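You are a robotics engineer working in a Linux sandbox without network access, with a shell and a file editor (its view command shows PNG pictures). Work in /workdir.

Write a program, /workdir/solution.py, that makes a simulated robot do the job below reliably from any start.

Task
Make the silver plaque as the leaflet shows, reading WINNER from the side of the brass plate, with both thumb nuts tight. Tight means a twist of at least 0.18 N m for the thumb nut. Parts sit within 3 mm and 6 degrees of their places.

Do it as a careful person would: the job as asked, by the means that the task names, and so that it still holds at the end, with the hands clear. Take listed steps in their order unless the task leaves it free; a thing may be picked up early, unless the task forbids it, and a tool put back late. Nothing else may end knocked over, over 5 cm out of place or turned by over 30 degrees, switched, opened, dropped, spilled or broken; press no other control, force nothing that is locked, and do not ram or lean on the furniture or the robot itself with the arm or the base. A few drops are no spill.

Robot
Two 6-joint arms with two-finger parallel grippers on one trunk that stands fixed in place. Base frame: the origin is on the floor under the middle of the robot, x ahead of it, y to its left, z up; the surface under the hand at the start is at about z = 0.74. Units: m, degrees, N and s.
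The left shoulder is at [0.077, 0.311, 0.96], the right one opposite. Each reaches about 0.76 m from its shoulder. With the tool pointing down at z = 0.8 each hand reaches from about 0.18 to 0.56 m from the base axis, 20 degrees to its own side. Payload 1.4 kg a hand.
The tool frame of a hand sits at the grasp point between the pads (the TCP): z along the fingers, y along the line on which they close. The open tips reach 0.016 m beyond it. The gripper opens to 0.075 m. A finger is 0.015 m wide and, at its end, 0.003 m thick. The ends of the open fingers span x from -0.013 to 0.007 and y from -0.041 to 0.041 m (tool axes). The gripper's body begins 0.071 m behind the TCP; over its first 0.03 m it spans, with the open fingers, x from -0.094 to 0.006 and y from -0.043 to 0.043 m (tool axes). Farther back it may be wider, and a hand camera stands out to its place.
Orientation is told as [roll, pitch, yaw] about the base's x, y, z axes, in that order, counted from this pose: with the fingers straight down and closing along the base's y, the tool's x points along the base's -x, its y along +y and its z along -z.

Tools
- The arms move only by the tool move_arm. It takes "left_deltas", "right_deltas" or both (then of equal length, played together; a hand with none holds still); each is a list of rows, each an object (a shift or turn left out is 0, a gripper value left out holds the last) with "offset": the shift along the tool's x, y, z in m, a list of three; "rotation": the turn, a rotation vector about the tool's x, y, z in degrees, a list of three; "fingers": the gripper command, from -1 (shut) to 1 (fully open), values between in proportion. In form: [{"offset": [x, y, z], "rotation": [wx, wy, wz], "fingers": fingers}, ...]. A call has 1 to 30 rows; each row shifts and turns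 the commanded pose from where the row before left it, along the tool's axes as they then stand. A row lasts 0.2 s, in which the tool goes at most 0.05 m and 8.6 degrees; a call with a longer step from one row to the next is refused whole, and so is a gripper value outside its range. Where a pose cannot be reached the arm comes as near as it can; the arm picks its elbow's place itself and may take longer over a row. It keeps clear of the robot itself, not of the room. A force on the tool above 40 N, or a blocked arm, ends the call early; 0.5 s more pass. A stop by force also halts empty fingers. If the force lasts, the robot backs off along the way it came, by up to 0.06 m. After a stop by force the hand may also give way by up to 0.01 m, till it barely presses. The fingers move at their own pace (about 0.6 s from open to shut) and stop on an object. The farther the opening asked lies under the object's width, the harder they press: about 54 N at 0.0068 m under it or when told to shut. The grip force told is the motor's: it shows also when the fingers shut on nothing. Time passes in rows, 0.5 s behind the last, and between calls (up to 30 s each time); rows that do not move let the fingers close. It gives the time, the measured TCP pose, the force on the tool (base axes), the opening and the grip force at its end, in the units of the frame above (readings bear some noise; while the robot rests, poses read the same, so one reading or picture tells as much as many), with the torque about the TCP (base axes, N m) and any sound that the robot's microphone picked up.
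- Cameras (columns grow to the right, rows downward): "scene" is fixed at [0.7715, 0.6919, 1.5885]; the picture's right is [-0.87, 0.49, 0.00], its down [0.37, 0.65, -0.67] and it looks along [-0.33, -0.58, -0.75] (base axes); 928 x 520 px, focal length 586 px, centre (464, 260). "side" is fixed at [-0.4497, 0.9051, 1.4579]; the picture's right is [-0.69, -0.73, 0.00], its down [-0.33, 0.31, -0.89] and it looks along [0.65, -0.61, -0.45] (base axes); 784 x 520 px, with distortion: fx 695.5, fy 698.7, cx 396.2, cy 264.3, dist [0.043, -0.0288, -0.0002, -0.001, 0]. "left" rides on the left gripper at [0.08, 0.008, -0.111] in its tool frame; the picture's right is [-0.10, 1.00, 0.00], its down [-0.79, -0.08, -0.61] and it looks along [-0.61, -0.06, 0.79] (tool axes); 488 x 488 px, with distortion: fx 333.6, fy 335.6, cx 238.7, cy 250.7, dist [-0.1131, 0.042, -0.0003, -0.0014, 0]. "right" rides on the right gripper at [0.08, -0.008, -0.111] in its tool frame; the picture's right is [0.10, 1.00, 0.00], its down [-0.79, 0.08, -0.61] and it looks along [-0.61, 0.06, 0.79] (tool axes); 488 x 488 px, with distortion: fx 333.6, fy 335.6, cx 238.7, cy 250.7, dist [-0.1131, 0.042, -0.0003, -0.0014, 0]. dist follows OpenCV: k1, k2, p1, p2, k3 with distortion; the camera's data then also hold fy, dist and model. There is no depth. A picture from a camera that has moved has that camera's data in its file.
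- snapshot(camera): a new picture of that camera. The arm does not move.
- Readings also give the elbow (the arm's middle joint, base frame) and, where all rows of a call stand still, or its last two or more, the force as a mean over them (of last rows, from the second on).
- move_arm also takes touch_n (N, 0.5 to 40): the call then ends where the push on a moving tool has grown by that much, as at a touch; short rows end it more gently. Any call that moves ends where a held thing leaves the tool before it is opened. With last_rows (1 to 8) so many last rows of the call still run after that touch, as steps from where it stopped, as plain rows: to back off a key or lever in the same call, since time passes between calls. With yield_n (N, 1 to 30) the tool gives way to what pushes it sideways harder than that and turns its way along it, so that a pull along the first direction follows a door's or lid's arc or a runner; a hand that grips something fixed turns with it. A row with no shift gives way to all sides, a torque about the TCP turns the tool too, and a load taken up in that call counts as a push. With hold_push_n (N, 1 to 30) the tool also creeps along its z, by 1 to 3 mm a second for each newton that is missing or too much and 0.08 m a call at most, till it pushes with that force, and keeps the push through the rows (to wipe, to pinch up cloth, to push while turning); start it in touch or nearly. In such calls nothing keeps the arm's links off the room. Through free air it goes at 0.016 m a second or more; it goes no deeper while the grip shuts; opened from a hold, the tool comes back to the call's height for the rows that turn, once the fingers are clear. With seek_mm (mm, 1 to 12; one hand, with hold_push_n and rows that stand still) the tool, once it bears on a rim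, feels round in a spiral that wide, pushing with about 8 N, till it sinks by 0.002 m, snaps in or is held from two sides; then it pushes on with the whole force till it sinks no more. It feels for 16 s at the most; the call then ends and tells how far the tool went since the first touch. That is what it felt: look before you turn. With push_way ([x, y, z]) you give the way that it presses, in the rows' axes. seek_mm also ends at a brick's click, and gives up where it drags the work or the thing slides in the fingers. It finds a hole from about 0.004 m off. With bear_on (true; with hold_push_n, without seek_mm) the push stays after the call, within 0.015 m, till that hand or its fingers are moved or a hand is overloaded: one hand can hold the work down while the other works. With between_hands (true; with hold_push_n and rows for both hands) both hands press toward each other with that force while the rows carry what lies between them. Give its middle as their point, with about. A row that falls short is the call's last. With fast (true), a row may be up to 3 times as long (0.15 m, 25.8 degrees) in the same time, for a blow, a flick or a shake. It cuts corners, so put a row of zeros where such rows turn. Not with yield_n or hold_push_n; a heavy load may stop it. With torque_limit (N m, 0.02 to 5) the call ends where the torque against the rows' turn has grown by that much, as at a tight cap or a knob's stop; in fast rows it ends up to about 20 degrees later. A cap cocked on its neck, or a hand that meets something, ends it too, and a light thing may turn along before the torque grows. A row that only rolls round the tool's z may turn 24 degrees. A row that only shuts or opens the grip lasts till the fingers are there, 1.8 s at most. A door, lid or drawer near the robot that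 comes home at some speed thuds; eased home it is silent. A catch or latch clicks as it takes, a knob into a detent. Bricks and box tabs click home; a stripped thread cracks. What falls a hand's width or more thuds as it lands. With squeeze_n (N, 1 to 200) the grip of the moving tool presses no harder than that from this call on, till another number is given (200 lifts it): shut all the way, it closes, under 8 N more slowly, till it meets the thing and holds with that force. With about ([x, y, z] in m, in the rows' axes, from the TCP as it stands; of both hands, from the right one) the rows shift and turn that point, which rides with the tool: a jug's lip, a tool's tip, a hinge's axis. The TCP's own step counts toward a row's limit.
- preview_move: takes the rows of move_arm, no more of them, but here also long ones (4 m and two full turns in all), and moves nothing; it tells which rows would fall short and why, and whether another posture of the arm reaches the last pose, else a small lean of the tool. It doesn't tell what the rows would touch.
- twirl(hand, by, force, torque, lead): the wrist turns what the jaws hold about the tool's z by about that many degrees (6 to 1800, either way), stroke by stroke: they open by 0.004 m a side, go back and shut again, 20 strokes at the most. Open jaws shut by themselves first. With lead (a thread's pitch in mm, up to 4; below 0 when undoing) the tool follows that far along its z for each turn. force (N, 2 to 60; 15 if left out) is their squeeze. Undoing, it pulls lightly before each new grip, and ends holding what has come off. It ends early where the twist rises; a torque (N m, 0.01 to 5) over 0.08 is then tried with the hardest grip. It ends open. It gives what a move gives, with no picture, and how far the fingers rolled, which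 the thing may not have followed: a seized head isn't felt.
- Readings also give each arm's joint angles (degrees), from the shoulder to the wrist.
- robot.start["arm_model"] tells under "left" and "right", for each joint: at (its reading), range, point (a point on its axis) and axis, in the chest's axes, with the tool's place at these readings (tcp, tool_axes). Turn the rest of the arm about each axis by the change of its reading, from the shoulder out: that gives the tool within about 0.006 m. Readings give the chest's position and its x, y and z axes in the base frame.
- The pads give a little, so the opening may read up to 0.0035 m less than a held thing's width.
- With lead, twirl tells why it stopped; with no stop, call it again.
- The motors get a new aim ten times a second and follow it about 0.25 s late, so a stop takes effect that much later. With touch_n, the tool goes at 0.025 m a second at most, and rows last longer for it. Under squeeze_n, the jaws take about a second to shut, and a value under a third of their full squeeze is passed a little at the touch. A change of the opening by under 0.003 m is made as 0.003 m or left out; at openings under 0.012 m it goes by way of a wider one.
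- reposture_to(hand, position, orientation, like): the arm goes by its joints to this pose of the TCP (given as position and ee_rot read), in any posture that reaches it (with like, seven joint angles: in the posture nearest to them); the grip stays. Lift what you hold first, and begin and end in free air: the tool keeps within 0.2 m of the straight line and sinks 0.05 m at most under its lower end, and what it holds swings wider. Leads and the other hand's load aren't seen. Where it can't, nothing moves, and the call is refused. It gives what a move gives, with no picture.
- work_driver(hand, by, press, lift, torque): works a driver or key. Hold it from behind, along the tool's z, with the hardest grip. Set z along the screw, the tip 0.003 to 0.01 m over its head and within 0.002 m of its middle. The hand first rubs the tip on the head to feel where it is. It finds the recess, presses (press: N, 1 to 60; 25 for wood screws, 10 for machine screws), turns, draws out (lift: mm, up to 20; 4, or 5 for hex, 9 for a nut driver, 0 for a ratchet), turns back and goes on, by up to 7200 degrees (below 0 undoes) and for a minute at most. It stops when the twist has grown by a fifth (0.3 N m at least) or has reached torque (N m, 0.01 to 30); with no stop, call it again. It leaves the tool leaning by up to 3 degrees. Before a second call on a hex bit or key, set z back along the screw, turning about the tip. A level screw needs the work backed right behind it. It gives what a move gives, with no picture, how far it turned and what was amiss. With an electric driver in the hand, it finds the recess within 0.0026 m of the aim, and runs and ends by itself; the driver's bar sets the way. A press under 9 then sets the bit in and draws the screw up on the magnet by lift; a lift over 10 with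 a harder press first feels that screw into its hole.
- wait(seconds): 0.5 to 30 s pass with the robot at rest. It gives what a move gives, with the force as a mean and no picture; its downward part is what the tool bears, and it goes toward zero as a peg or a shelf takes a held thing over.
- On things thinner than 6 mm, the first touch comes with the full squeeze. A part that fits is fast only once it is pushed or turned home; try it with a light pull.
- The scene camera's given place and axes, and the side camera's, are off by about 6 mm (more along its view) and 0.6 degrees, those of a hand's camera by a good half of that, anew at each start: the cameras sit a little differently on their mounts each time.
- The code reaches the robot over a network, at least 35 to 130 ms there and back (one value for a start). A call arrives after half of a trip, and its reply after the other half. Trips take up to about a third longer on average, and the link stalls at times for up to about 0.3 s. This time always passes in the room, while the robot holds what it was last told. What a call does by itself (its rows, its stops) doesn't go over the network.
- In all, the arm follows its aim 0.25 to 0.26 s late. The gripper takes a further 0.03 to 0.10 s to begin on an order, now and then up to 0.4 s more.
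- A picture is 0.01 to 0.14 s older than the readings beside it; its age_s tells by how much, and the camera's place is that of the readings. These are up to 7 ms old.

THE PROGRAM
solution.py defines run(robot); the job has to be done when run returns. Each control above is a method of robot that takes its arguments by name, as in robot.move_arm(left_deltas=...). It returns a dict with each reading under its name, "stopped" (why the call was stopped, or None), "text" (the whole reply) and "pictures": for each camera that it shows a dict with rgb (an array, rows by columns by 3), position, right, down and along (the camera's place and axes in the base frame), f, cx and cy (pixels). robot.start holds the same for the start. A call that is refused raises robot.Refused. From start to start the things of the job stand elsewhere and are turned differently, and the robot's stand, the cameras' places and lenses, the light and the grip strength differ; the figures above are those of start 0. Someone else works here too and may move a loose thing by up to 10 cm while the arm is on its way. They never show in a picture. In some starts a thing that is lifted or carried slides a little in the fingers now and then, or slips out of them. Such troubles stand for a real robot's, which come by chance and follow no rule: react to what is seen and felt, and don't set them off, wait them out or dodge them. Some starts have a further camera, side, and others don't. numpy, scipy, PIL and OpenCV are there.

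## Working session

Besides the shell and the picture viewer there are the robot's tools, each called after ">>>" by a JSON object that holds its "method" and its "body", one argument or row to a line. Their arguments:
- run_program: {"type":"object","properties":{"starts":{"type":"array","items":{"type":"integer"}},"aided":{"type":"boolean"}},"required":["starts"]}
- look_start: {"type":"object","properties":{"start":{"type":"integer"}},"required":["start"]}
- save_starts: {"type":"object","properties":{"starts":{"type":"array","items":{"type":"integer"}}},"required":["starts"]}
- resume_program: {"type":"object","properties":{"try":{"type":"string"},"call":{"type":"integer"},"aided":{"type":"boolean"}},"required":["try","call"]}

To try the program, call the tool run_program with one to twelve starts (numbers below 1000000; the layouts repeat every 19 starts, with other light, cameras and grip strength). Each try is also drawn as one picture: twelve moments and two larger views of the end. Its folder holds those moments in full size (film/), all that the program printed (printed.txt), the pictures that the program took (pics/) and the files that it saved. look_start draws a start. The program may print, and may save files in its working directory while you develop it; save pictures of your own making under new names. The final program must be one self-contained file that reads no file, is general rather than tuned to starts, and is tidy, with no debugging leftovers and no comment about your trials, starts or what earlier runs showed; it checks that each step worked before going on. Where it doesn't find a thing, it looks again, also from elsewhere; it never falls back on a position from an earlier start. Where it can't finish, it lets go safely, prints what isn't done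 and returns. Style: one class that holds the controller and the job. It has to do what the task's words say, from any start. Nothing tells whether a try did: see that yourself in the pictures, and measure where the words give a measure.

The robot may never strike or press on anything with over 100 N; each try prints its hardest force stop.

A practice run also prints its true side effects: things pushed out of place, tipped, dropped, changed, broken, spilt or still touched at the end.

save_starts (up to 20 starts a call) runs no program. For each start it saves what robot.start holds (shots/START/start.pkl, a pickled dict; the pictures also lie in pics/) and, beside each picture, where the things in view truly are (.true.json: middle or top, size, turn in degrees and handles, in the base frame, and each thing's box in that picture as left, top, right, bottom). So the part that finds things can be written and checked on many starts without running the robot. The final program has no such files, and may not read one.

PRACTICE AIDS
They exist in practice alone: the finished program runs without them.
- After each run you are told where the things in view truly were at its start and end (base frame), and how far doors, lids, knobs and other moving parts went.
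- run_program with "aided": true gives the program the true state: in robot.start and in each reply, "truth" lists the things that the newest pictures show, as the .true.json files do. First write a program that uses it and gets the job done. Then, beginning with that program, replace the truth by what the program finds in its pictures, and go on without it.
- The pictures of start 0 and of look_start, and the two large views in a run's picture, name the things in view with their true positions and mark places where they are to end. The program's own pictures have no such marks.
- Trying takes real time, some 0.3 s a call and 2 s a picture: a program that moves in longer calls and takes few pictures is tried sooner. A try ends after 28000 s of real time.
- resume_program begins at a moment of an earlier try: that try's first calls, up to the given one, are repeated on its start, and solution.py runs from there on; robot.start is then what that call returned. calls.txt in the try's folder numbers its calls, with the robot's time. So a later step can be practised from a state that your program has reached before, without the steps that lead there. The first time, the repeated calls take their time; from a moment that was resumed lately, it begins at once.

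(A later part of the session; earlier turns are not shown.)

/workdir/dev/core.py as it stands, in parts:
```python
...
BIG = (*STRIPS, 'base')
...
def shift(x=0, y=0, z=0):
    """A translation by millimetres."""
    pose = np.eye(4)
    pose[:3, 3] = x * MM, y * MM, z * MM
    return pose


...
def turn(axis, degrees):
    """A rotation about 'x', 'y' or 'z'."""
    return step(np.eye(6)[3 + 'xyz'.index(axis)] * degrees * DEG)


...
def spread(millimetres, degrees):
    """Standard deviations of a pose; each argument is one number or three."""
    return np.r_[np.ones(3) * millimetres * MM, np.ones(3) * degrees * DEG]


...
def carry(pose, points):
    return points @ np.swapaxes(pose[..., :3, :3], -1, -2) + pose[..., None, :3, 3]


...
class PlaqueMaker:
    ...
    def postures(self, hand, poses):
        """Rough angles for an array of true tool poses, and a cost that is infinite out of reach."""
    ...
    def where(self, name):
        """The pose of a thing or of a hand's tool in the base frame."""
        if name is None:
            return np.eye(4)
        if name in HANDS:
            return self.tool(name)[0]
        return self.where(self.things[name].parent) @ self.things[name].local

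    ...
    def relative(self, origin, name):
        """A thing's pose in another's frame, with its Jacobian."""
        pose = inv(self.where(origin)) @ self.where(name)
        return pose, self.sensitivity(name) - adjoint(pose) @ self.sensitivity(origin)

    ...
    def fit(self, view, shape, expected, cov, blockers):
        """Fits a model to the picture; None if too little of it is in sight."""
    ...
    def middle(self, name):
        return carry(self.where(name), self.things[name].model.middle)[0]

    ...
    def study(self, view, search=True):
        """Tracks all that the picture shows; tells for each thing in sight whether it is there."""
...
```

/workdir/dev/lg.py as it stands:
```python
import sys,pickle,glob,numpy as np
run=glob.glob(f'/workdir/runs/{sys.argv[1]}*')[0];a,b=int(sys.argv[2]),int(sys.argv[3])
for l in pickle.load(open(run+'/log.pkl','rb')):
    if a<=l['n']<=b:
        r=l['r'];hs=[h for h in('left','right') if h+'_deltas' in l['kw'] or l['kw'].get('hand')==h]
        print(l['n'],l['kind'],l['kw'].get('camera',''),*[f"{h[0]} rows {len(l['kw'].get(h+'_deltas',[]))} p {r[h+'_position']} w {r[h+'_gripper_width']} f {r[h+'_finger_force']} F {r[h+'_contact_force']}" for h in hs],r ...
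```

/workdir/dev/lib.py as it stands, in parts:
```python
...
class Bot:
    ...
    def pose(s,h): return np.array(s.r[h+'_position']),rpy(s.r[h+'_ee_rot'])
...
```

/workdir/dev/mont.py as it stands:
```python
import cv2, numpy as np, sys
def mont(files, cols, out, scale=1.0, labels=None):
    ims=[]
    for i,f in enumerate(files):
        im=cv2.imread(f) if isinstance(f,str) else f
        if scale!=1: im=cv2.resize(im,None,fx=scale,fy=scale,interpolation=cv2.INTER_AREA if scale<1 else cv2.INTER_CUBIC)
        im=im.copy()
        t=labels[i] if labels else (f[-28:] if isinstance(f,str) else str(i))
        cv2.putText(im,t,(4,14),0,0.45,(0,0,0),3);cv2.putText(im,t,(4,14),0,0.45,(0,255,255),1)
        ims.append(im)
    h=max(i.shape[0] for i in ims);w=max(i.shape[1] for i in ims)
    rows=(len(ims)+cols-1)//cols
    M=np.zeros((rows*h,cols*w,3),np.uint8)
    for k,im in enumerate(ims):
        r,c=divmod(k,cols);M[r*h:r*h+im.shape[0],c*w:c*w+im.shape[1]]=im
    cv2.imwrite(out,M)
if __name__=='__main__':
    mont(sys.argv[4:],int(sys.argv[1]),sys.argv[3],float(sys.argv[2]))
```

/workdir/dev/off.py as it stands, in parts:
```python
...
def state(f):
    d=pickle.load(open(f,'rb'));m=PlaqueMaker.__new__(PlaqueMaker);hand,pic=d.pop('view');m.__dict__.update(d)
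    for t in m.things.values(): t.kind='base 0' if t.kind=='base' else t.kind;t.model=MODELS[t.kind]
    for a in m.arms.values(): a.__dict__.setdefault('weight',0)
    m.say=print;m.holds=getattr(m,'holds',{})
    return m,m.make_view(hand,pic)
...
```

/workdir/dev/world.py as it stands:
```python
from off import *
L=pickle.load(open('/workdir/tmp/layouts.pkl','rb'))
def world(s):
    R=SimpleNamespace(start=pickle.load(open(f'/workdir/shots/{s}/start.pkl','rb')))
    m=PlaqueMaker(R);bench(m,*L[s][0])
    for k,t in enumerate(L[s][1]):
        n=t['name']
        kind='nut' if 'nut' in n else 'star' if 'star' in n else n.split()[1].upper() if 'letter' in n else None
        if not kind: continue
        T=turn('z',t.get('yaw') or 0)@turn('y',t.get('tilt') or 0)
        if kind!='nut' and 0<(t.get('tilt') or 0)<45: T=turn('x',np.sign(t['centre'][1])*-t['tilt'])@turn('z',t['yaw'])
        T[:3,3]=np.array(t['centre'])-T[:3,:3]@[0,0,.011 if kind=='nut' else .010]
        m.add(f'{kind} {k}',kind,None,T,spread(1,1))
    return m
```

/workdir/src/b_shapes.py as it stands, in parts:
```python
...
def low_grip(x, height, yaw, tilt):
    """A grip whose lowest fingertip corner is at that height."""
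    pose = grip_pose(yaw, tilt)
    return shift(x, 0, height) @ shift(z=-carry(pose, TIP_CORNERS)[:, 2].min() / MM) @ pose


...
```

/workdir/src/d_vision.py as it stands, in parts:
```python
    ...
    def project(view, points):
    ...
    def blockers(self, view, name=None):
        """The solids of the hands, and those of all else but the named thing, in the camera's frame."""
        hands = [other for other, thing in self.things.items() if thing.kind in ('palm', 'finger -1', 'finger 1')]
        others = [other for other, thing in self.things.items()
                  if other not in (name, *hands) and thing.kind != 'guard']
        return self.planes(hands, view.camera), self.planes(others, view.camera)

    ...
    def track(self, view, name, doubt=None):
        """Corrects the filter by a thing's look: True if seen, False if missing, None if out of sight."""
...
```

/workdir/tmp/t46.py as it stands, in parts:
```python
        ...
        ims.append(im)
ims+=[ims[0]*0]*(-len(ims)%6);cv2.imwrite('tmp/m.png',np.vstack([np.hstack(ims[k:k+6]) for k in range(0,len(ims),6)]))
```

```bash
cd /workdir; grep -h MEASURE runs/028*/say.txt | cut -c1-330; echo; awk '/tightening the left nut/,/tightening the right nut/' runs/028_start124/say.txt | grep -v "land\|twist" | cut -c1-170 | awk 'NR<32 || NR%6==0' | head -60
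```

```text
[795 t=1387 r=1822] MEASURE left 24/2.1 32/2.1 33/2.1 25/2.1 20/2.1 20/2.1 19/2.1 8/2.1 7/2.1 8/2.1 9/2.1 11/2.1 8/2.1 10/2.1 1/2.1 5/2.1 4/2.1 8/2.1 7/2.1 9/2.1 10/2.1 3/2.1 7/2.1 8/2.1 5/2.1 7/2.1 1/2.1 3/2.1 5/2.1 6/2.1 7/2.1 7/2.1 5/2.1 13/2.1 9/2.1 4/2.1 4/2.1 11/2.1 7/2.1 5/2.1
[845 t=1435 r=1913] MEASURE right 17/1.4 34/1.4 33/1.4 28/1.4 22/1.4 21/1.4 16/1.4 17/1.4 11/1.2 10/1.2 7/1.2 11/1.2 10/1.2 12/1.2 4/1.2 6/1.2 9/1.2 6/1.2 3/1.2 10/1.2 8/1.1 8/1.1 5/1.1 6/1.1 8/1.1 6/1.1 8/1.1 10/1.0 6/1.0 9/1.0 4/1.0 7/1.0 5/0.6 5/0.6 6/0.6 5/0.5 4/0.3 6/0.3 7/0.3 11/0.3
[901 t=1490 r=1969] MEASURE left 18/0.5 32/0.5 38/0.5 37/0.5 34/0.5 32/0.5 22/0.5 25/0.5 14/0.5 12/0.5 14/0.5 9/0.5 12/0.5 5/0.5 10/0.5 7/0.5 6/0.5 6/0.5 6/0.5 5/0.5 6/0.5 8/0.5 3/0.5 10/0.5 5/0.5 6/0.5 8/0.5 6/0.2 9/0.2 4/0.2 7/0.2 5/0.2 6/0.2 6/0.2 7/0.2 2/0.2 5/0.2 4/0.2 6/0.2 6/0.2
[951 t=1536 r=2067] MEASURE right 5/0.2 7/0.2 6/0.2 3/0.2 3/0.2 7/0.2 7/0.2 5/0.2 6/0.2 2/0.2 6/0.2 8/0.2 5/0.2 8/0.2 3/0.2 2/0.2 7/0.2 5/0.2 3/0.2 6/0.2 8/0.2 9/0.2 6/0.2 6/0.2 2/0.2 8/0.2 6/0.2 10/0.2 4/0.2 8/0.2 1/0.2 3/0.2 2/0.2 5/0.2 4/0.2 5/0.2 4/0.2 2/0.2 6/0.2 6/0.2
[934 t=1588 r=2057] MEASURE left 16/0.5 32/0.5 27/0.5 33/0.5 24/0.5 27/0.5 18/0.5 18/0.5 17/0.5 10/0.5 11/0.5 7/0.5 9/0.5 11/0.5 4/0.2 5/0.2 8/0.2 3/0.2 3/0.2 6/0.2 8/0.2 4/0.2 6/0.2 9/0.2 7/0.2 4/0.2 7/0.2 6/0.2 9/0.2 4/0.2 4/0.2 8/0.2 10/0.2 6/0.2 7/0.2 5/0.2 7/0.2 6/0.2 7/0.2 3/0.2
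[987 t=1638 r=2159] MEASURE right 14/1.8 30/1.8 18/1.5 14/1.5 6/1.3 16/1.0 4/0.7 -2/0.5 5/0.5 19/0.2 22/0.2 37/0.2 46/0.2 48/0.2 37/0.2 32/0.2 34/0.2 25/0.2 23/0.2 24/0.2 15/0.2 19/0.2 10/0.2 7/0.2 10/0.2 10/0.2 4/0.2 2/0.2 5/0.2 4/0.2 6/0.2 8/0.2 2/0.2 5/0.2 3/0.2 7/0.2 5/0.2 4/0.2 5/0.2 1/0.2

[273 t=453 r=593] CHECKPOINT tightening the left nut
[273 t=453 r=593] fetch nut 12 [ 398.7 -246.9  754.1] tilt 1 ('right', True, 0.2, np.float64(44.0))
[287 t=482 r=623] nut [ 1.3 -1.6  5.7]
[303 t=512 r=657] stroke 28 29 [ 0.5  0.4 -2.9  1.   1.3 26.9] False nut [168.   -0.8  21.5] base [  1.2 -18.4  -0.6]
[316 t=531 r=681] stroke 28 29 [ 0.6  0.7 -2.4  1.   5.  26.9] False nut [168.   -1.1  20. ] base [  1.9 -18.8  -0.8]
[329 t=550 r=704] stroke 28 29 [ 0.7  0.8 -4.6  1.3  5.1 25.5] False nut [167.9  -1.5  18.7] base [  2.1 -19.2  -0.9]
[342 t=569 r=726] stroke 28 29 [ 0.5  0.7 -3.9  1.8  5.7 26.9] False nut [167.8  -1.7  17.8] base [  2.5 -19.2  -1.1]
[355 t=589 r=750] stroke 28 29 [ 0.5  0.6 -4.7  1.   6.  26.9] False nut [167.7  -1.8  16.8] base [  4.1 -20.1  -1.5]
[368 t=612 r=782] stroke 28 29 [ 0.6  0.9 -2.6  2.1  1.4 25.5] True nut [167.5  -2.2  16.1] base [  3.9 -20.9  -1.5]
[402 t=644 r=836] stroke 28 29 [ 0.7  0.5 -3.4  2.7  1.5 26.9] True nut [167.5  -2.3  15.5] base [  4.5 -20.8  -1.8]
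[408 t=661 r=864] stroke 28 29 [ 0.8  0.8 -3.6  2.4  1.  26.6] False nut [167.5  -2.3  15.5] base [  4.4 -20.7  -2. ]
[411 t=664 r=866] CHECKPOINT tightening the right nut NOT
```

```bash
cd /workdir; for s in 131 124 141 118; do echo == $s; awk '/tightening the right nut/,0' runs/028_start$s/say.txt | grep -v "land\|twist\|MEASURE\|CHECKP" | sed 's/ t=[0-9]* r=[0-9]*//; s/np.float64//' | awk '/\] tile \[/{gsub(/[][]/," ");printf "(%s %s %s) ",$3,$4,$5;next}{print}' | cut -c1-330; done | head -130
```

```text
== 131
[404] fetch W 2 [396.4 333.3 759. ] tilt 0 ('left', True, 1.0, (47.0))
(1. -0.7 1.2) [421] tile in True [ 0.1 -0.5 -0.6 -0.2 -0.5 -0. ]
[421] fetch I 7 [ 353.7 -216.3  759.2] tilt 0 ('left', True, 5.3, (47.0))
(1. -0.6 4.8) (1.1 -0.2 4.9) (1.4 2.4 7.8) (1.3 2.3 7.7) (0.7 -0.6 4.9) (0.6 -0.7 4.9) (0.6 -0.7 4.9) (0.5 -0.7 4.9) (0.5 -0.6 4.9) (0.5 -0.6 5.) [480] RECOVER I 7 left 29.2
[490] fetch I 13 [ 353.4 -213.9  759.2] tilt 0 ('left', True, 5.4, (47.0))
(0.8 2.3 7.9) (1.3 2.6 7.7) (1.3 2.3 7.6) (1.5 2.4 7.6) (1.4 2.3 7.5) (1.4 2.3 7.7) (1.8 2.3 7.6) (1.7 2.3 7.5) (1.9 2.3 7.4) (2.2 2.5 7.4) [550] RECOVER I 13 left 29.0
[558] fetch I 14 [ 354.1 -212.4  759.5] tilt 0 ('left', True, 5.5, (42.0))
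(0.9 -0.6 3.7) [576] tile in True [-0.  -0.5  0.  -0.4  0.  -0.1]
[576] fetch N 12 [ 621.  -169.8  759. ] tilt 0 ('right', True, 5.3, (47.0))
(0.1 -2.2 7.9) (0.3 -2.2 8.) (0.4 -2.3 8.) (-0. -2.4 8.1) (0. -2.3 8.2) (-0.1 -2.4 8.3) (-0. -2.3 8.2) (-0.2 -2.3 8.4) (-0.3 -2.4 8.4) (-0.3 -3.4 8.3) [636] RECOVER N 12 right 29.2
[644] fetch N 15 [ 626.4 -168.3  758.7] tilt 1 ('right', True, 5.3, (47.0))
[657] unseen in hand N 15
(-0.5 -2. 8.1) (-0.1 0.5 4.6) (0.2 0.5 4.6) (0.4 0.5 4.5) (0.7 -0.7 4.4) [685] tile in True [ 0.3 -0.6 -0.1 -0.3 -0.4  0.1]
[685] fetch blank 3 [462.7 463.2 753.6] tilt 88 ('left', False, 12.1, (47.0))
[702] fetch blank 3 [358.2 353.4 761.7] tilt 89 ('left', False, 6.5, (47.0))
[717] RECOVER blank 3 None None
[719] fetch N 16 [435.8 392.9 759.3] tilt 1 ('left', True, 1.1, (47.0))
(-1.1 0.8 1.8) [735] tile in True [-0.4  0.4 -0.4  0.6  0.9 -0.2]
[735] fetch E 4 [516.5 443.2 756.8] tilt 28 ('left', False, 5.8, (43.0))
[738] RECOVER E 4 None None
[740] fetch E 17 [523.6 536.1 749. ] tilt 1 ('left', True, 1.9, (47.0))
(1.1 -0.8 -1.6) [759] tile in True [ 0.3 -0.4 -0.2 -0.5 -0.2 -0.1]
[759] fetch R 5 [647.2 308.9 759.1] tilt 0 ('left', False, 6.2, (43.0))
[776] fetch R 5 [411.3 418.3 759.5] tilt 1 ('left', True, 1.3, (47.0))
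(1.3 -0.6 -1.5) [797] tile in True [ 0.3 -0.5 -0.5 -0.5 -0.5 -0.1]
[797] fetch star 9 [ 505.  -174.4  758.9] tilt 0 ('right', False, 6.3, (47.0))
[813] fetch star 9 [488.3  -3.9 758.7] tilt 0 ('left', True, 1.5, (42.0))
(-1.4 0.7 1.1) [830] tile in True [-0.3  0.4 -0.6  0.1  0.8  0.3]
[830] fetch star 11 [ 529.5 -270.1  759. ] tilt 0 ('right', True, 1.5, (47.0))
(-1.7 -1. 3.5) [848] tile in True [-0.5 -0.1 -0.5 -0.4  0.6  0.2]
[853] review set()
[876] moved base [ 6.3 -0.4  0.2  0.1  0.1  2. ]
[879] review set()
[900] relocate base 8 2
[900] END
== 124
[411] fetch W 1 [364.5 405.5 759.3] tilt 0 ('left', True, 1.0, (47.0))
(0.7 -0.5 -0.6) [430] tile in True [ 0.2 -0.4 -0.4  0.3 -0.6 -0.1]
[430] fetch I 10 [ 593.7 -124.3  759.2] tilt 0 ('right', False, 6.4, (47.0))
[444] fetch I 10 [453.4  77.6 759.7] tilt 0 ('left', True, 1.2, (47.0))
(-0.1 0.7 1.9) [461] tile in True [ 0.6  0.3  0.1 -0.3  0.3 -0.1]
[461] fetch N 9 [411.6 -91.  759.6] tilt 1 ('left', True, 3.4, (42.0))
(-1.8 1. 6.) (-0.9 -2.1 6.7) (-1.2 -2.2 6.5) (-1.3 -2.1 6.4) (-1.4 -2. 6.4) (-1.5 -1.9 6.3) (-1.7 -2.2 6.1) (-1.6 -1.9 6.1) (-1.8 -2. 6.) (-1.8 -1.9 5.9) [519] RECOVER N 9 left 29.1
[527] fetch N 14 [411.6 -86.8 759.6] tilt 1 ('left', True, 3.1, (42.0))
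(-0.9 0.7 4.8) (-1.2 -2.3 6.8) (-1.4 -2.2 6.6) (-1.4 0.5 4.1) [558] tile in True [-0.1  0.5 -0.5 -0.1  0.2 -0.4]
[558] fetch N 3 [390.3 474.8 759.4] tilt 1 ('left', True, 1.0, (47.0))
(-0.6 0.6 0.8) [577] tile in True [-0.3  0.5 -0.3  0.2  1.5 -0.1]
[577] fetch E 6 [598.2 495.6 759.7] tilt 1 ('left', True, 5.2, (47.0))
(1.6 -1.1 6.8) (1.1 2.4 7.9) (1.1 2.2 7.8) (1.2 2.2 7.8) (1.3 2.2 7.7) (1.1 2. 7.8) (1.2 2.1 7.8) (1. 2. 7.9) (1.1 2. 7.9) (1.3 2. 7.9) [637] RECOVER E 6 left 29.1
[645] fetch E 15 [596.  492.6 759.5] tilt 1 ('left', True, 4.6, (47.0))
(2.5 -0.1 7.3) (0.8 2.5 7.5) (0.9 2.3 7.4) (1.2 2.5 7.2) (1.3 2.5 7.3) (1.3 2.5 7.2) (1. 2.6 7.3) (1.1 2.5 7.2) (1.3 2.5 7.1) (1.3 2.5 7.1) [704] RECOVER E 15 left 29.1
[712] fetch E 16 [590.9 489.1 759.8] tilt 1 ('left', True, 4.3, (47.0))
(0.7 -0.6 0.9) [730] tile in True [-0.  -0.4 -0.1  0.4 -0.6 -0.4]
[730] fetch R 4 [487.1 388.3 759.5] tilt 1 ('left', True, 1.1, (47.0))
(1.9 -0.5 7.9) (0.1 -0.4 0.1) [755] tile in True [-0.3 -0.3  0.4  0.4 -0.8  0.1]
[755] fetch star 8 [520.3 -93.2 759.5] tilt 1 ('right', False, 6.5, (43.0))
[769] fetch star 8 [ 328.3 -157.6  759.1] tilt 1 ('left', True, 1.9, (47.0))
(0.6 0.7 1.4) [788] tile in True [ 0.5  0.3 -0.6 -0.  -1.1 -0. ]
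[788] fetch star 11 [ 535.1 -151.9  759.4] tilt 1 ('right', True, 3.1, (47.0))
(-0.8 -0.4 3.8) [805] tile in True [-0.2 -0.3  0.1  0.   0.7 -0.3]
[810] review set()
[831] moved base [-1.  -0.4 -0.  -0.1 -0.1 -1.6]
[834] review set()
[854] moved base [ 0.2 -1.2 -0.8  0.1 -0.2 -0.6]
[954] END
== 141
[382] fetch W 1 [465.3 272.9 759.1] tilt 0 ('left', True, 3.0, (47.0))
(2. 0.4 3.) [399] tile in True [ 0.8 -0.3 -0.9  0.1 -0.6  0. ]
[399] fetch I 8 [ 425.4 -279.   758.9] tilt 0 ('right', True, 7.4, (47.0))
(0.5 0.7 3.7) [418] tile in True [-0.   0.4  0.1 -0.3 -1.   0.2]
[418] fetch N 11 [ 513.2 -206.9  759.1] tilt 0 ('right', True, 6.4, (42.0))
(-0.3 -0.8 4.5) [435] tile in True [-0.2 -0.1  0.2  0.5  0.3 -0.7]
[435] fetch N 3 [499.9 358.4 759.4] tilt 0 ('left', True, 6.1, (47.0))
(-0.8 0.2 4.9) (-1.2 0.1 5.) (-1.4 -0.1 4.9) (-1.3 -0. 5.) (-1.4 0.1 5.1) (-1.6 -0.6 5.) (-1.6 -0.1 4.9) (-1.6 0.2 5.1) (-1.6 0.2 5.1) (-1.4 0.1 5.2) [496] RECOVER N 3 left 29.1
[504] fetch N 14 [498.6 357.6 758.8] tilt 1 ('left', True, 6.0, (47.0))
(-0.9 -2.1 7.8) (-1. 0.8 6.) (-1.1 -2.1 7.8) (-1. -2. 7.8) (-0.7 1.4 7.) (-1.2 -2.1 7.8) (-1. -2. 7.7) (-1.2 -2. 7.8) (-1.2 -2.1 7.8) (-1.1 -2. 7.8) [563] RECOVER N 14 left 29.1
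[571] fetch N 15 [497.4 356.2 758.6] tilt 1 ('left', True, 6.0, (47.0))
(1.5 -0.6 5.1) (1.6 0.8 4.9) (2.1 -0.3 5.) (2.3 -0.3 5.1) (2.5 0.6 4.9) (2.5 -0.6 4.9) (1.9 -1.7 6.7) (2.6 -0.5 4.9) (2.7 0.4 4.9) (2.4 -0.1 5.1) [632] RECOVER N 15 left 29.1
[640] fetch N 16 [494.4 356.  759. ] tilt 1 ('left', True, 5.9, (47.0))
(1.2 -0.6 3.2) [660] tile in True [-0.1 -0.4 -0.2  0.4 -0.1 -0.3]
[660] fetch blank 6 [754.8 273.5 753.8] tilt 175 None
[660] RECOVER blank 6 None None
[662] fetch E 17 [754.1 274.2 758.8] tilt 1 ('left', False, 20.1, (56.5))
[674] RECOVER E 17 None None
[676] fetch E 18 [753.8 275.  758.6] tilt 0 ('left', False, 20.0, (56.5))
[695] fetch E 18 [451.4 306.8 755.6] tilt 0 ('left', True, 7.4, (47.0))
[699] RECOVER E 18 None None
[701] fetch E 19 [451.  307.2 758.7] tilt 0 ('left', True, 7.1, (47.0))
(1.5 -0.8 2.3) [722] tile in True [ 0.5 -0.3 -0.2  0.3  0.1  0.4]
[722] fetch R 4 [554.2 330.4 759.1] tilt 0 ('left', False, 13.4, (43.0))
[739] fetch R 4 [425.2 282.7 758.5] tilt 0 ('right', False, 8.8, (43.0))
[757] fetch R 4 [ 481.1 -314.5  759.3] tilt 0 ('right', True, 3.0, (47.0))
(-1.4 -0.4 -1.) [779] tile in True [-1.4  0.  -1.1  0.4  1.3  0.4]
[779] fetch star 12 [ 740.5 -236.6  759.3] tilt 0 ('right', False, 9.4, (43.0))
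[792] fetch star 12 [426.1 281.5 759.8] tilt 7 ('left', True, 1.6, (47.0))
(0.8 0.9 -0.3) [811] tile in True [ 0.5  0.4 -0.9 -0.3 -0.4 -0.2]
[811] fetch star 9 [ 540.5 -323.8  759.2] tilt 0 ('right', True, 2.5, (47.0))
(1.2 0.7 0.) [830] tile in True [ 0.3  0.2 -0.9 -0.6 -0.5 -0.2]
[834] review set()
[855] moved base [-5.1 -4.3  0.4 -0.3  0.  -0.4]
[858] review set()
[885] moved base [-1.  -3.1 -0.  -0.3 -0.  -0.2]
[990] END
== 118
[366] fetch W 3 [365.4 425.4 759.1] tilt 0 ('left', True, 1.0, (47.0))
(1.2 -0.6 -0.9) [386] tile in True [ 0.5 -0.4 -0.7  0.2 -0.6 -0.4]
[386] fetch I 7 [ 350.5 -153.7  759.5] tilt 0 ('left', False, 5.8, (43.0))
[400] fetch I 7 [375.9 408.9 758.9] tilt 1 ('left', True, 1.0, (47.0))
(0.8 -0.8 1.7) [417] tile in True [-0.5 -0.4 -0.1  0.   0.1 -0.2]
[417] fetch N 1 [318.9 389.8 759.1] tilt 1 ('left', True, 2.5, (47.0))
(-1.1 0.8 -0.5) [435] tile in True [-0.4  0.4 -0.9  0.4  0.3  0.3]
[435] fetch N 12 [611.6 -51.4 758.7] tilt 0 ('right', True, 6.8, (47.0))
[444] unseen in hand N 12
(-0.8 1.7 7.4) (-0.8 1.9 7.2) (-1. 2.1 7.3) (-0.8 2. 7.3) (-0.9 1.9 7.3) (-0.8 2. 7.4) [478] unseen in hand N 12
(-0.8 1.9 7.5) [483] unseen in hand N 12
(-0.8 2. 7.4) (-0.4 1.8 7.6) [493] unseen in hand N 12
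(-0.8 2.1 7.5) [494] RECOVER N 12 right 29.0
[502] fetch N 13 [607.5 -53.8 758.7] tilt 0 ('right', True, 6.5, (47.0))
(-0.6 -0.4 0.9) [522] tile in True [-0.2 -0.2  0.   0.6  0.5  0.4]
[522] fetch E 4 [457.2 492.  759.3] tilt 0 ('left', True, 1.3, (47.0))
(0.6 -0.9 1.7) [539] tile in True [ 0.3 -0.3 -0.4  0.1 -0.6 -0.3]
[539] fetch R 6 [578.5 521.6 758.7] tilt 1 ('left', False, 6.1, (43.0))
[555] fetch R 6 [347.8 511.  759.4] tilt 0 ('left', True, 1.2, (47.0))
(0.6 -0.6 1.6) [571] tile in True [-0.2 -0.3  0.   0.2 -0.8  0. ]
[571] fetch star 10 [468.2 -77.7 759.3] tilt 0 ('left', True, 6.2, (47.0))
(2.5 -1. 7.9) (0.6 2.8 8.6) (1.4 2.5 8.3) (1.3 2.6 8.1) (1.8 2.6 8.2) (1.8 2.4 8.) (1.6 2.4 8.1) (1.7 2.4 8.2) (2.1 2.5 8.) (1.6 2.4 8.1) [629] RECOVER star 10 left 29.0
[637] fetch star 14 [458.5 -75.7 758.9] tilt 0 ('left', False, 6.6, (43.0))
[653] fetch star 14 [375.1 409.8 759.4] tilt 1 ('left', True, 1.0, (47.0))
(0.8 -0.3 -0.4) [675] tile in True [ 0.3  0.1  0.   0.9 -1.   0.2]
```

View /workdir/runs/028_start124/film.png

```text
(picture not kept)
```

```bash
cd /workdir; python - <<'E'
import sys;sys.path.insert(0,'dev')
from off import *
ims=[]
for f in sorted(glob.glob('runs/028_start124/dbg/*.pkl')):
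    n=int(f[-8:-4])
    if not 28<n<305: continue
    m,v=state(f);s=m.study(v)
    if s.get('nut 12') is None and not('nut 12' in m.things and 'nut 12' not in s): continue
    P=m.relative(v.camera,'nut 12')[0];u=m.project(v,carry(P,np.array([0,0,.014])))[0]
    if u.min()<0 or u.max()>487: continue
    k=333/P[2,3]*.03
    im=cv2.resize(cv2.getRectSubPix(np.uint8(v.rgb[...,::-1]),(int(2*k),int(2*k)),tuple(u.tolist())),(240,240),interpolation=cv2.INTER_CUBIC)
    m.track(v,'nut 12');cv2.putText(im,f'{n} {s.get("nut 12")} {m.last.share:.2f} {m.last.count}' if m.last else str(n),(4,14),0,.5,(255,255,255));ims.append(im)
ims+=[ims[0]*0]*(-len(ims)%5)
cv2.imwrite('tmp/m.png',np.vstack([np.hstack(ims[i:i+5]) for i in range(0,len(ims),5)]))
E
```

```text
(no output)
```

View /workdir/tmp/m.png

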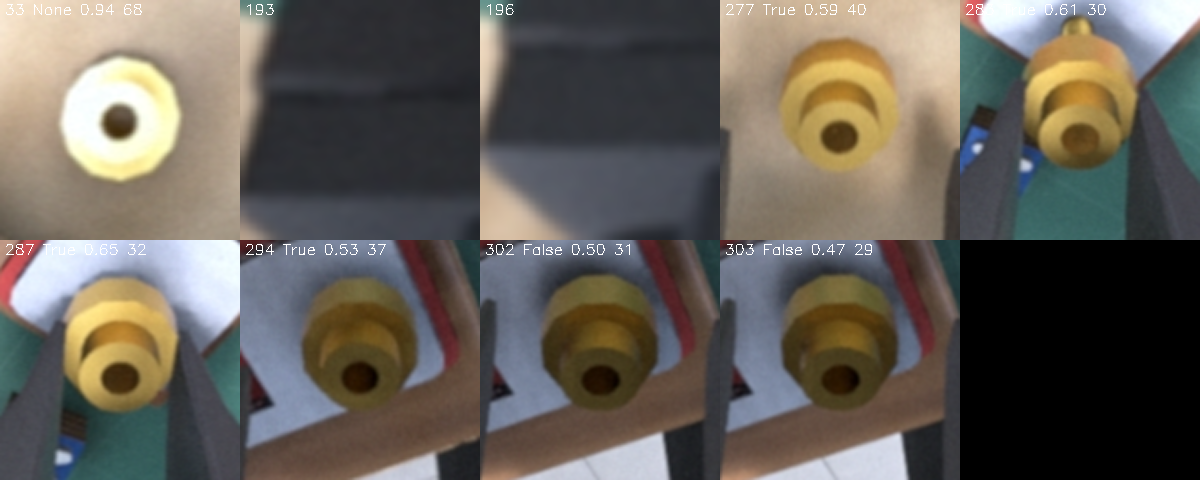

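```bash
cd /workdir; cat > tmp/t53.py <<'E'
import sys;sys.path.insert(0,'dev')
from off import *
def one(f):
    m,v=state(f);out=[]
    for b in BIG:
        if b in m.things: m.track(v,b)
    for x,t in list(m.things.items()):
        if t.kind=='nut' and np.linalg.norm(m.middle(x)-m.where(v.camera)[:3,3])<.45 and m.track(v,x):
            r=m.last;P=r.pose@shift(z=22)@turn('y',180)
            o=m.fit(v,t.model,P,np.diag(spread(2,2)**2),m.blockers(v,x))
            out.append((f[5:17],int(f[-8:-4]),x,t.parent,round(r.share,2),int(r.count),round(o.share,2) if o else 0,int(o.count) if o else 0))
    return out
if __name__=='__main__':
    from multiprocessing import Pool
    fs=[f for r in('028_start124','028_start141','028_start118','028_start131','023_start105','023_start107') for f in sorted(glob.glob(f'runs/{r}/dbg/*.pkl')) if 18<int(f[-8:-4])<420]
    with Pool(2) as p: R=sum(p.map(one,fs),[])
    print(len(R))
    for r in R:
        if r[6]>r[4]-.03: print(*r)
E
export OMP_NUM_THREADS=1 OPENBLAS_NUM_THREADS=1; timeout 500 python tmp/t53.py
```

```text
291
028_start124 35 nut 12 None 0.73 19 0.89 24
028_start124 107 nut 5 None 0.81 17 0.93 13
028_start124 134 nut 5 None 0.88 22 0.89 17
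028_start124 277 nut 12 None 0.62 42 0.87 75
028_start124 283 nut 12 right 0.6 30 0.88 61
028_start124 287 nut 12 right 0.65 32 0.88 61
028_start124 294 nut 12 base 0.53 37 0.88 75
028_start124 309 nut 12 base 0.56 39 0.86 73
028_start124 322 nut 12 base 0.56 39 0.88 75
028_start124 335 nut 12 base 0.57 39 0.87 75
028_start124 348 nut 12 base 0.54 38 0.85 72
028_start124 361 nut 12 base 0.57 40 0.85 72
028_start124 368 nut 12 base 0.52 36 0.9 74
028_start124 402 nut 12 base 0.51 36 0.92 76
028_start118 143 nut 5 None 0.6 12 0.72 23
023_start107 37 nut 12 None 0.97 28 1.0 23
```

```bash
cd /workdir; python dev/lg.py 028_start124 62 78 | cut -c1-200; echo; python dev/lg.py 028_start131 134 150 | cut -c1-200; grep -h "moved\|seated" runs/028*/say.txt | cut -c1-100; head -12 runs/028_start141/say.txt | cut -c1-200
```

```text
62 snapshot left 
63 snapshot right 
64 move_arm  l rows 8 p [0.5792, 0.3333, 0.7926] w 0.0252 f 0.0 F [0.0, 0.6, 1.0] r rows 8 p [0.5788, -0.0119, 0.7852] w 0.0252 f 0.1 F [-2.3, -0.3, 1.8] 
65 move_arm  l rows 1 p [0.579, 0.332, 0.7923] w 0.0073 f 52.8 F [-4.6, 0.2, 2.4] r rows 1 p [0.5796, -0.0118, 0.7853] w 0.0073 f 53.0 F [-0.7, -0.1, 2.0] 
66 move_arm  l rows 7 p [0.5794, 0.333, 0.8176] w 0.0073 f 53.1 F [8.9, 0.6, -4.3] r rows 7 p [0.5796, -0.0102, 0.8113] w 0.0073 f 53.0 F [0.7, -0.2, -5.8] 
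67 move_arm  l rows 10 p [0.5724, 0.3331, 0.8317] w 0.0 f 37.9 F [-0.5, 0.0, -1.1] r rows 10 p [0.5541, -0.0148, 0.7969] w 0.0073 f 52.7 F [-1.7, 0.5, -2.0] stopped in row 4 (left hand): the held thin
68 reposture_to  l rows 0 p [0.5725, 0.3328, 0.8317] w 0.0 f 37.5 F [0.6, 0.0, 1.4] 
69 reposture_to  r rows 0 p [0.5527, -0.0154, 0.7949] w 0.0073 f 52.9 F [-2.1, -0.7, -1.9] 
70 move_arm  l rows 1 p [0.5725, 0.3326, 0.8317] w 0.0249 f 0.0 F [-1.1, -0.3, 0.4] 
71 move_arm  l rows 7 p [0.5742, 0.3272, 0.7993] w 0.0249 f 0.1 F [-7.0, -1.0, 0.5] r rows 7 p [0.5475, -0.014, 0.7877] w 0.0073 f 52.8 F [4.5, 2.1, -4.3] 
72 move_arm  l rows 2 p [0.571, 0.3282, 0.796] w 0.0249 f 0.0 F [1.9, 0.4, 0.4] r rows 2 p [0.5476, -0.016, 0.7869] w 0.0073 f 53.0 F [1.9, 1.3, -2.4] 
73 move_arm  l rows 1 p [0.5711, 0.3284, 0.7963] w 0.0249 f 0.0 F [-0.2, 0.1, -0.5] r rows 1 p [0.5475, -0.0163, 0.786] w 0.0073 f 53.0 F [-0.5, -1.7, -0.9] 
74 move_arm  l rows 1 p [0.5711, 0.3284, 0.7962] w 0.0249 f 0.2 F [0.9, 0.4, -0.3] r rows 1 p [0.5473, -0.0159, 0.7862] w 0.0252 f 0.1 F [-0.2, -0.3, -1.6] 
75 move_arm  l rows 5 p [0.5693, 0.3291, 0.825] w 0.0249 f 0.1 F [-0.6, -0.1, -0.8] r rows 5 p [0.5471, -0.0173, 0.8146] w 0.0252 f 0.0 F [-0.1, -0.5, -1.6] 
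76 snapshot left 
77 snapshot right 
78 reposture_to  l rows 0 p [0.5694, 0.3289, 0.8251] w 0.0249 f 0.0 F [-0.2, -0.8, -1.0] 

134 reposture_to  r rows 0 p [0.4885, -0.0193, 0.8455] w 0.0672 f 0.0 F [-0.5, -0.4, -1.8] 
135 move_arm  l rows 7 p [0.4761, 0.2892, 0.8443] w 0.0256 f 0.1 F [3.0, -1.2, -0.5] r rows 7 p [0.4857, -0.0412, 0.8519] w 0.0248 f 0.0 F [-2.4, -1.9, -0.1] 
136 snapshot left 
137 snapshot right 
138 move_arm  l rows 7 p [0.4757, 0.2895, 0.8135] w 0.0254 f 0.0 F [-0.3, -0.3, 2.5] r rows 7 p [0.4845, -0.0411, 0.8194] w 0.0248 f 0.1 F [0.6, 0.2, 1.2] 
139 move_arm  l rows 1 p [0.4759, 0.2898, 0.8135] w 0.0254 f 0.0 F [0.0, -1.3, 2.8] r rows 1 p [0.4842, -0.0416, 0.8179] w 0.0248 f 0.1 F [-3.2, -2.7, 1.1] 
140 move_arm  l rows 1 p [0.4762, 0.29, 0.8136] w 0.0254 f 0.0 F [0.9, -1.9, 4.5] r rows 1 p [0.4855, -0.0409, 0.8181] w 0.0248 f 0.0 F [-5.4, -3.6, 1.7] 
141 move_arm  l rows 1 p [0.4788, 0.2902, 0.8134] w 0.0069 f 51.5 F [1.9, -0.8, 3.2] r rows 1 p [0.487, -0.0406, 0.8182] w 0.0071 f 51.5 F [-1.0, -1.1, 1.3] 
142 move_arm  l rows 4 p [0.4821, 0.2893, 0.8347] w 0.0078 f 0.1 F [0.4, -0.7, -1.5] r rows 4 p [0.4883, -0.04, 0.8373] w 0.0071 f 52.0 F [3.1, 2.4, -4.3] 
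143 move_arm  l rows 1 p [0.4824, 0.2889, 0.8375] w 0.025 f 0.1 F [0.3, 0.8, -1.4] 
144 move_arm  l rows 6 p [0.4807, 0.2902, 0.813] w 0.025 f 0.6 F [-1.8, -1.3, 6.4] r rows 6 p [0.4872, -0.0418, 0.8199] w 0.0071 f 51.1 F [-0.2, -1.0, -2.2] 
145 move_arm  l rows 2 p [0.4806, 0.2886, 0.813] w 0.025 f 0.1 F [1.7, 0.9, 1.7] r rows 2 p [0.4874, -0.0421, 0.8206] w 0.0071 f 51.5 F [3.3, 0.8, -3.1] 
146 move_arm  l rows 1 p [0.4806, 0.2885, 0.8132] w 0.025 f 0.5 F [-2.9, 1.2, 0.9] r rows 1 p [0.4873, -0.0428, 0.8196] w 0.0071 f 51.0 F [-0.9, -0.5, -1.5] 
147 move_arm  l rows 1 p [0.4808, 0.2889, 0.8134] w 0.025 f 0.0 F [0.6, 0.5, 0.4] r rows 1 p [0.4869, -0.0427, 0.8195] w 0.0252 f 0.0 F [-2.0, -1.7, -0.5] 
148 move_arm  l rows 5 p [0.4799, 0.2894, 0.8435] w 0.025 f 0.2 F [-0.7, -0.6, -1.6] r rows 5 p [0.4877, -0.0441, 0.8497] w 0.0252 f 0.0 F [3.5, 3.2, -0.5] 
149 snapshot left 
150 snapshot right 
[58 t=96 r=95] moved backing [-1.1 -2.2 -1.6 -0.3 -0.1  0.6]
[75 t=120 r=123] moved base [-0.1 -3.7  0.1  0.7  0.3  0.2]
[102 t=155 r=167] seated [-0.6 -0.1 -1.5 -0.6 -0.8 -1.5]
[125 t=183 r=203] seated [-1.1  0.5  7.2 -1.1  0.4  7.7]
[144 t=206 r=242] moved base [-0.4 -1.   0.1 -0.3 -0.   0. ]
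[726 t=1302 r=1696] moved base [ 1.3 -4.3 -0.1 -0.4  0.   0.4]
[748 t=1344 r=1750] moved base [-0.7 -2.6  0.2 -0.1 -0.  -0.1]
[58 t=94 r=89] moved backing [ 1.  -1.5 -1.  -0.  -0.2  0.3]
[77 t=119 r=114] moved base [  5.4  78.8 -10.1   0.1   0.1  -4. ]
[95 t=139 r=141] moved base [ 1.3 -0.6 -0.3  0.8  0.2 -0.3]
[119 t=168 r=177] seated [ 0.  -0.3 -1.5  0.  -0.4 -1.1]
[146 t=199 r=218] seated [-0.4  0.8  7.4 -0.4 -0.5  8. ]
[163 t=219 r=252] moved base [ 0.2 -0.2  0.  -0.2  0.  -0.4]
[831 t=1406 r=1815] moved base [-1.  -0.4 -0.  -0.1 -0.1 -1.6]
[854 t=1447 r=1875] moved base [ 0.2 -1.2 -0.8  0.1 -0.2 -0.6]
[60 t=104 r=97] moved backing [-0.5 -3.2 -0.9  0.3  0.1  0.3]
[79 t=131 r=128] moved base [ 0.3 -2.  -0.3  1.2  0.2  0.7]
[106 t=163 r=165] seated [-0.2 -0.5 -1.2 -0.2 -0.6 -0.8]
[132 t=192 r=206] seated [-0.1  0.3  8.  -0.1  0.3  8. ]
[150 t=210 r=236] moved base [ 1.4 84.1 -0.3 -1.   0.1 -0.1]
[167 t=229 r=266] moved base [-0.3  0.9 -0.3 -0.2 -0.  -0.2]
[876 t=1563 r=1970] moved base [ 6.3 -0.4  0.2  0.1  0.1  2. ]
[59 t=101 r=95] moved backing [ 0.5  1.3 -0.4 -0.   0.   0.1]
[76 t=126 r=125] moved base [-1.2 -2.2 -0.5  0.7 -0.   0.2]
[101 t=160 r=168] seated [-0.5  0.8 -0.1 -0.5 -0.2 -0.5]
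[125 t=193 r=211] seated [ 0.6 -0.3  8.5  0.6  0.7  7.9]
[143 t=216 r=252] moved base [-0.7 -1.3  0.7 -0.2  0.  -0.2]
[855 t=1492 r=1895] moved base [-5.1 -4.3  0.4 -0.3  0.  -0.4]
[885 t=1540 r=1962] moved base [-1.  -3.1 -0.  -0.3 -0.  -0.2]
[17 t=34 r=30] CHECKPOINT finding the work
[39 t=73 r=66] ['W 1', 'L 2', 'N 3', 'R 4', 'blank 6', 'nut 7', 'I 8', 'star 9', 'T 10', 'N 11', 'star 12', 'nut 13']
[39 t=73 r=66] CHECKPOINT finding the small parts
[59 t=101 r=95] moved backing [ 0.5  1.3 -0.4 -0.   0.   0.1]
[59 t=101 r=95] CHECKPOINT moving the backing aside
[76 t=126 r=125] moved base [-1.2 -2.2 -0.5  0.7 -0.   0.2]
[76 t=126 r=125] CHECKPOINT lifting the base onto the rest
[89 t=145 r=147] holes [ 1.   0.3 39.4  1.  -1.3 38.3]
[91 t=148 r=150]    land l 15 miss [-0.5 -1.3  6.8] trim [0. 0.]
[91 t=148 r=150]    land r 15 miss [-0.6  0.7  7.2] trim [0. 0.]
[94 t=153 r=159] holes [ 0.6 -0.3 12.6  0.6  0.5 15.8]
[101 t=160 r=168] seated [-0.5  0.8 -0.1 -0.5 -0.2 -0.5]
```

```bash
cd /workdir; cat > tmp/t54.py <<'E'
import sys;sys.path.insert(0,'dev')
from world import *
for s in (8,3,1,4,6):
  m=world(s)
  for near in (-12,-30):
    B=m.where('bench')@shift(0,near,34);row=[]
    for w in range(8):
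        best=[]
        for tilt in (0,10,20):
            T=np.array([B@shift((w-3.5)*PITCH,0,8+z)@low_grip(0,8.5,yaw,t) for yaw in(0,180) for t in(tilt,-tilt) for z in(0,32)])
            best.append(min(m.postures(h,T)[1].reshape(-1,2).max(1).min() for h in HANDS))
        row.append('/'.join('%.1f'%b for b in best))
    print(s,near,' '.join(row))
E
python tmp/t54.py
```

```text
8 -12 0.3/0.2/0.2 0.5/0.3/0.2 0.8/0.5/0.3 inf/inf/0.6 inf/inf/1.2 inf/0.8/0.5 0.8/0.5/0.3 0.4/0.3/0.2
8 -30 0.2/0.1/0.1 0.4/0.2/0.1 1.2/0.4/0.2 inf/0.9/0.3 inf/inf/0.5 inf/0.7/0.3 0.7/0.3/0.2 0.4/0.2/0.1
3 -12 0.0/0.0/0.1 0.0/0.0/0.1 0.0/0.0/0.1 0.1/0.0/0.1 0.1/0.1/0.1 0.3/0.1/0.1 1.0/0.3/0.1 inf/0.5/0.1
3 -30 0.0/0.0/0.1 0.0/0.0/0.1 0.0/0.0/0.1 0.0/0.0/0.1 0.1/0.0/0.1 0.2/0.1/0.1 0.5/0.1/0.1 1.0/0.2/0.1
1 -12 0.2/0.1/0.1 0.5/0.1/0.1 1.4/0.3/0.1 1.4/0.3/0.1 0.5/0.1/0.1 0.2/0.1/0.1 0.1/0.0/0.1 0.0/0.0/0.1
1 -30 0.1/0.0/0.1 0.2/0.1/0.1 0.7/0.2/0.1 0.7/0.2/0.1 0.2/0.1/0.1 0.1/0.0/0.1 0.0/0.0/0.1 0.0/0.0/0.1
4 -12 0.0/0.0/0.1 0.0/0.0/0.1 0.0/0.0/0.1 0.0/0.0/0.1 0.0/0.0/0.1 0.0/0.0/0.1 0.0/0.0/0.1 0.1/0.0/0.0
4 -30 0.0/0.0/0.1 0.0/0.0/0.1 0.0/0.0/0.1 0.0/0.0/0.1 0.0/0.0/0.1 0.0/0.0/0.1 0.0/0.0/0.0 0.1/0.0/0.0
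6 -12 0.0/0.0/0.1 0.1/0.0/0.0 0.2/0.1/0.1 0.2/0.1/0.1 0.1/0.0/0.0 0.0/0.0/0.1 0.0/0.0/0.1 0.0/0.0/0.1
6 -30 0.0/0.0/0.0 0.0/0.0/0.0 0.1/0.0/0.0 0.1/0.0/0.0 0.0/0.0/0.0 0.0/0.0/0.0 0.0/0.0/0.1 0.0/0.0/0.1
```

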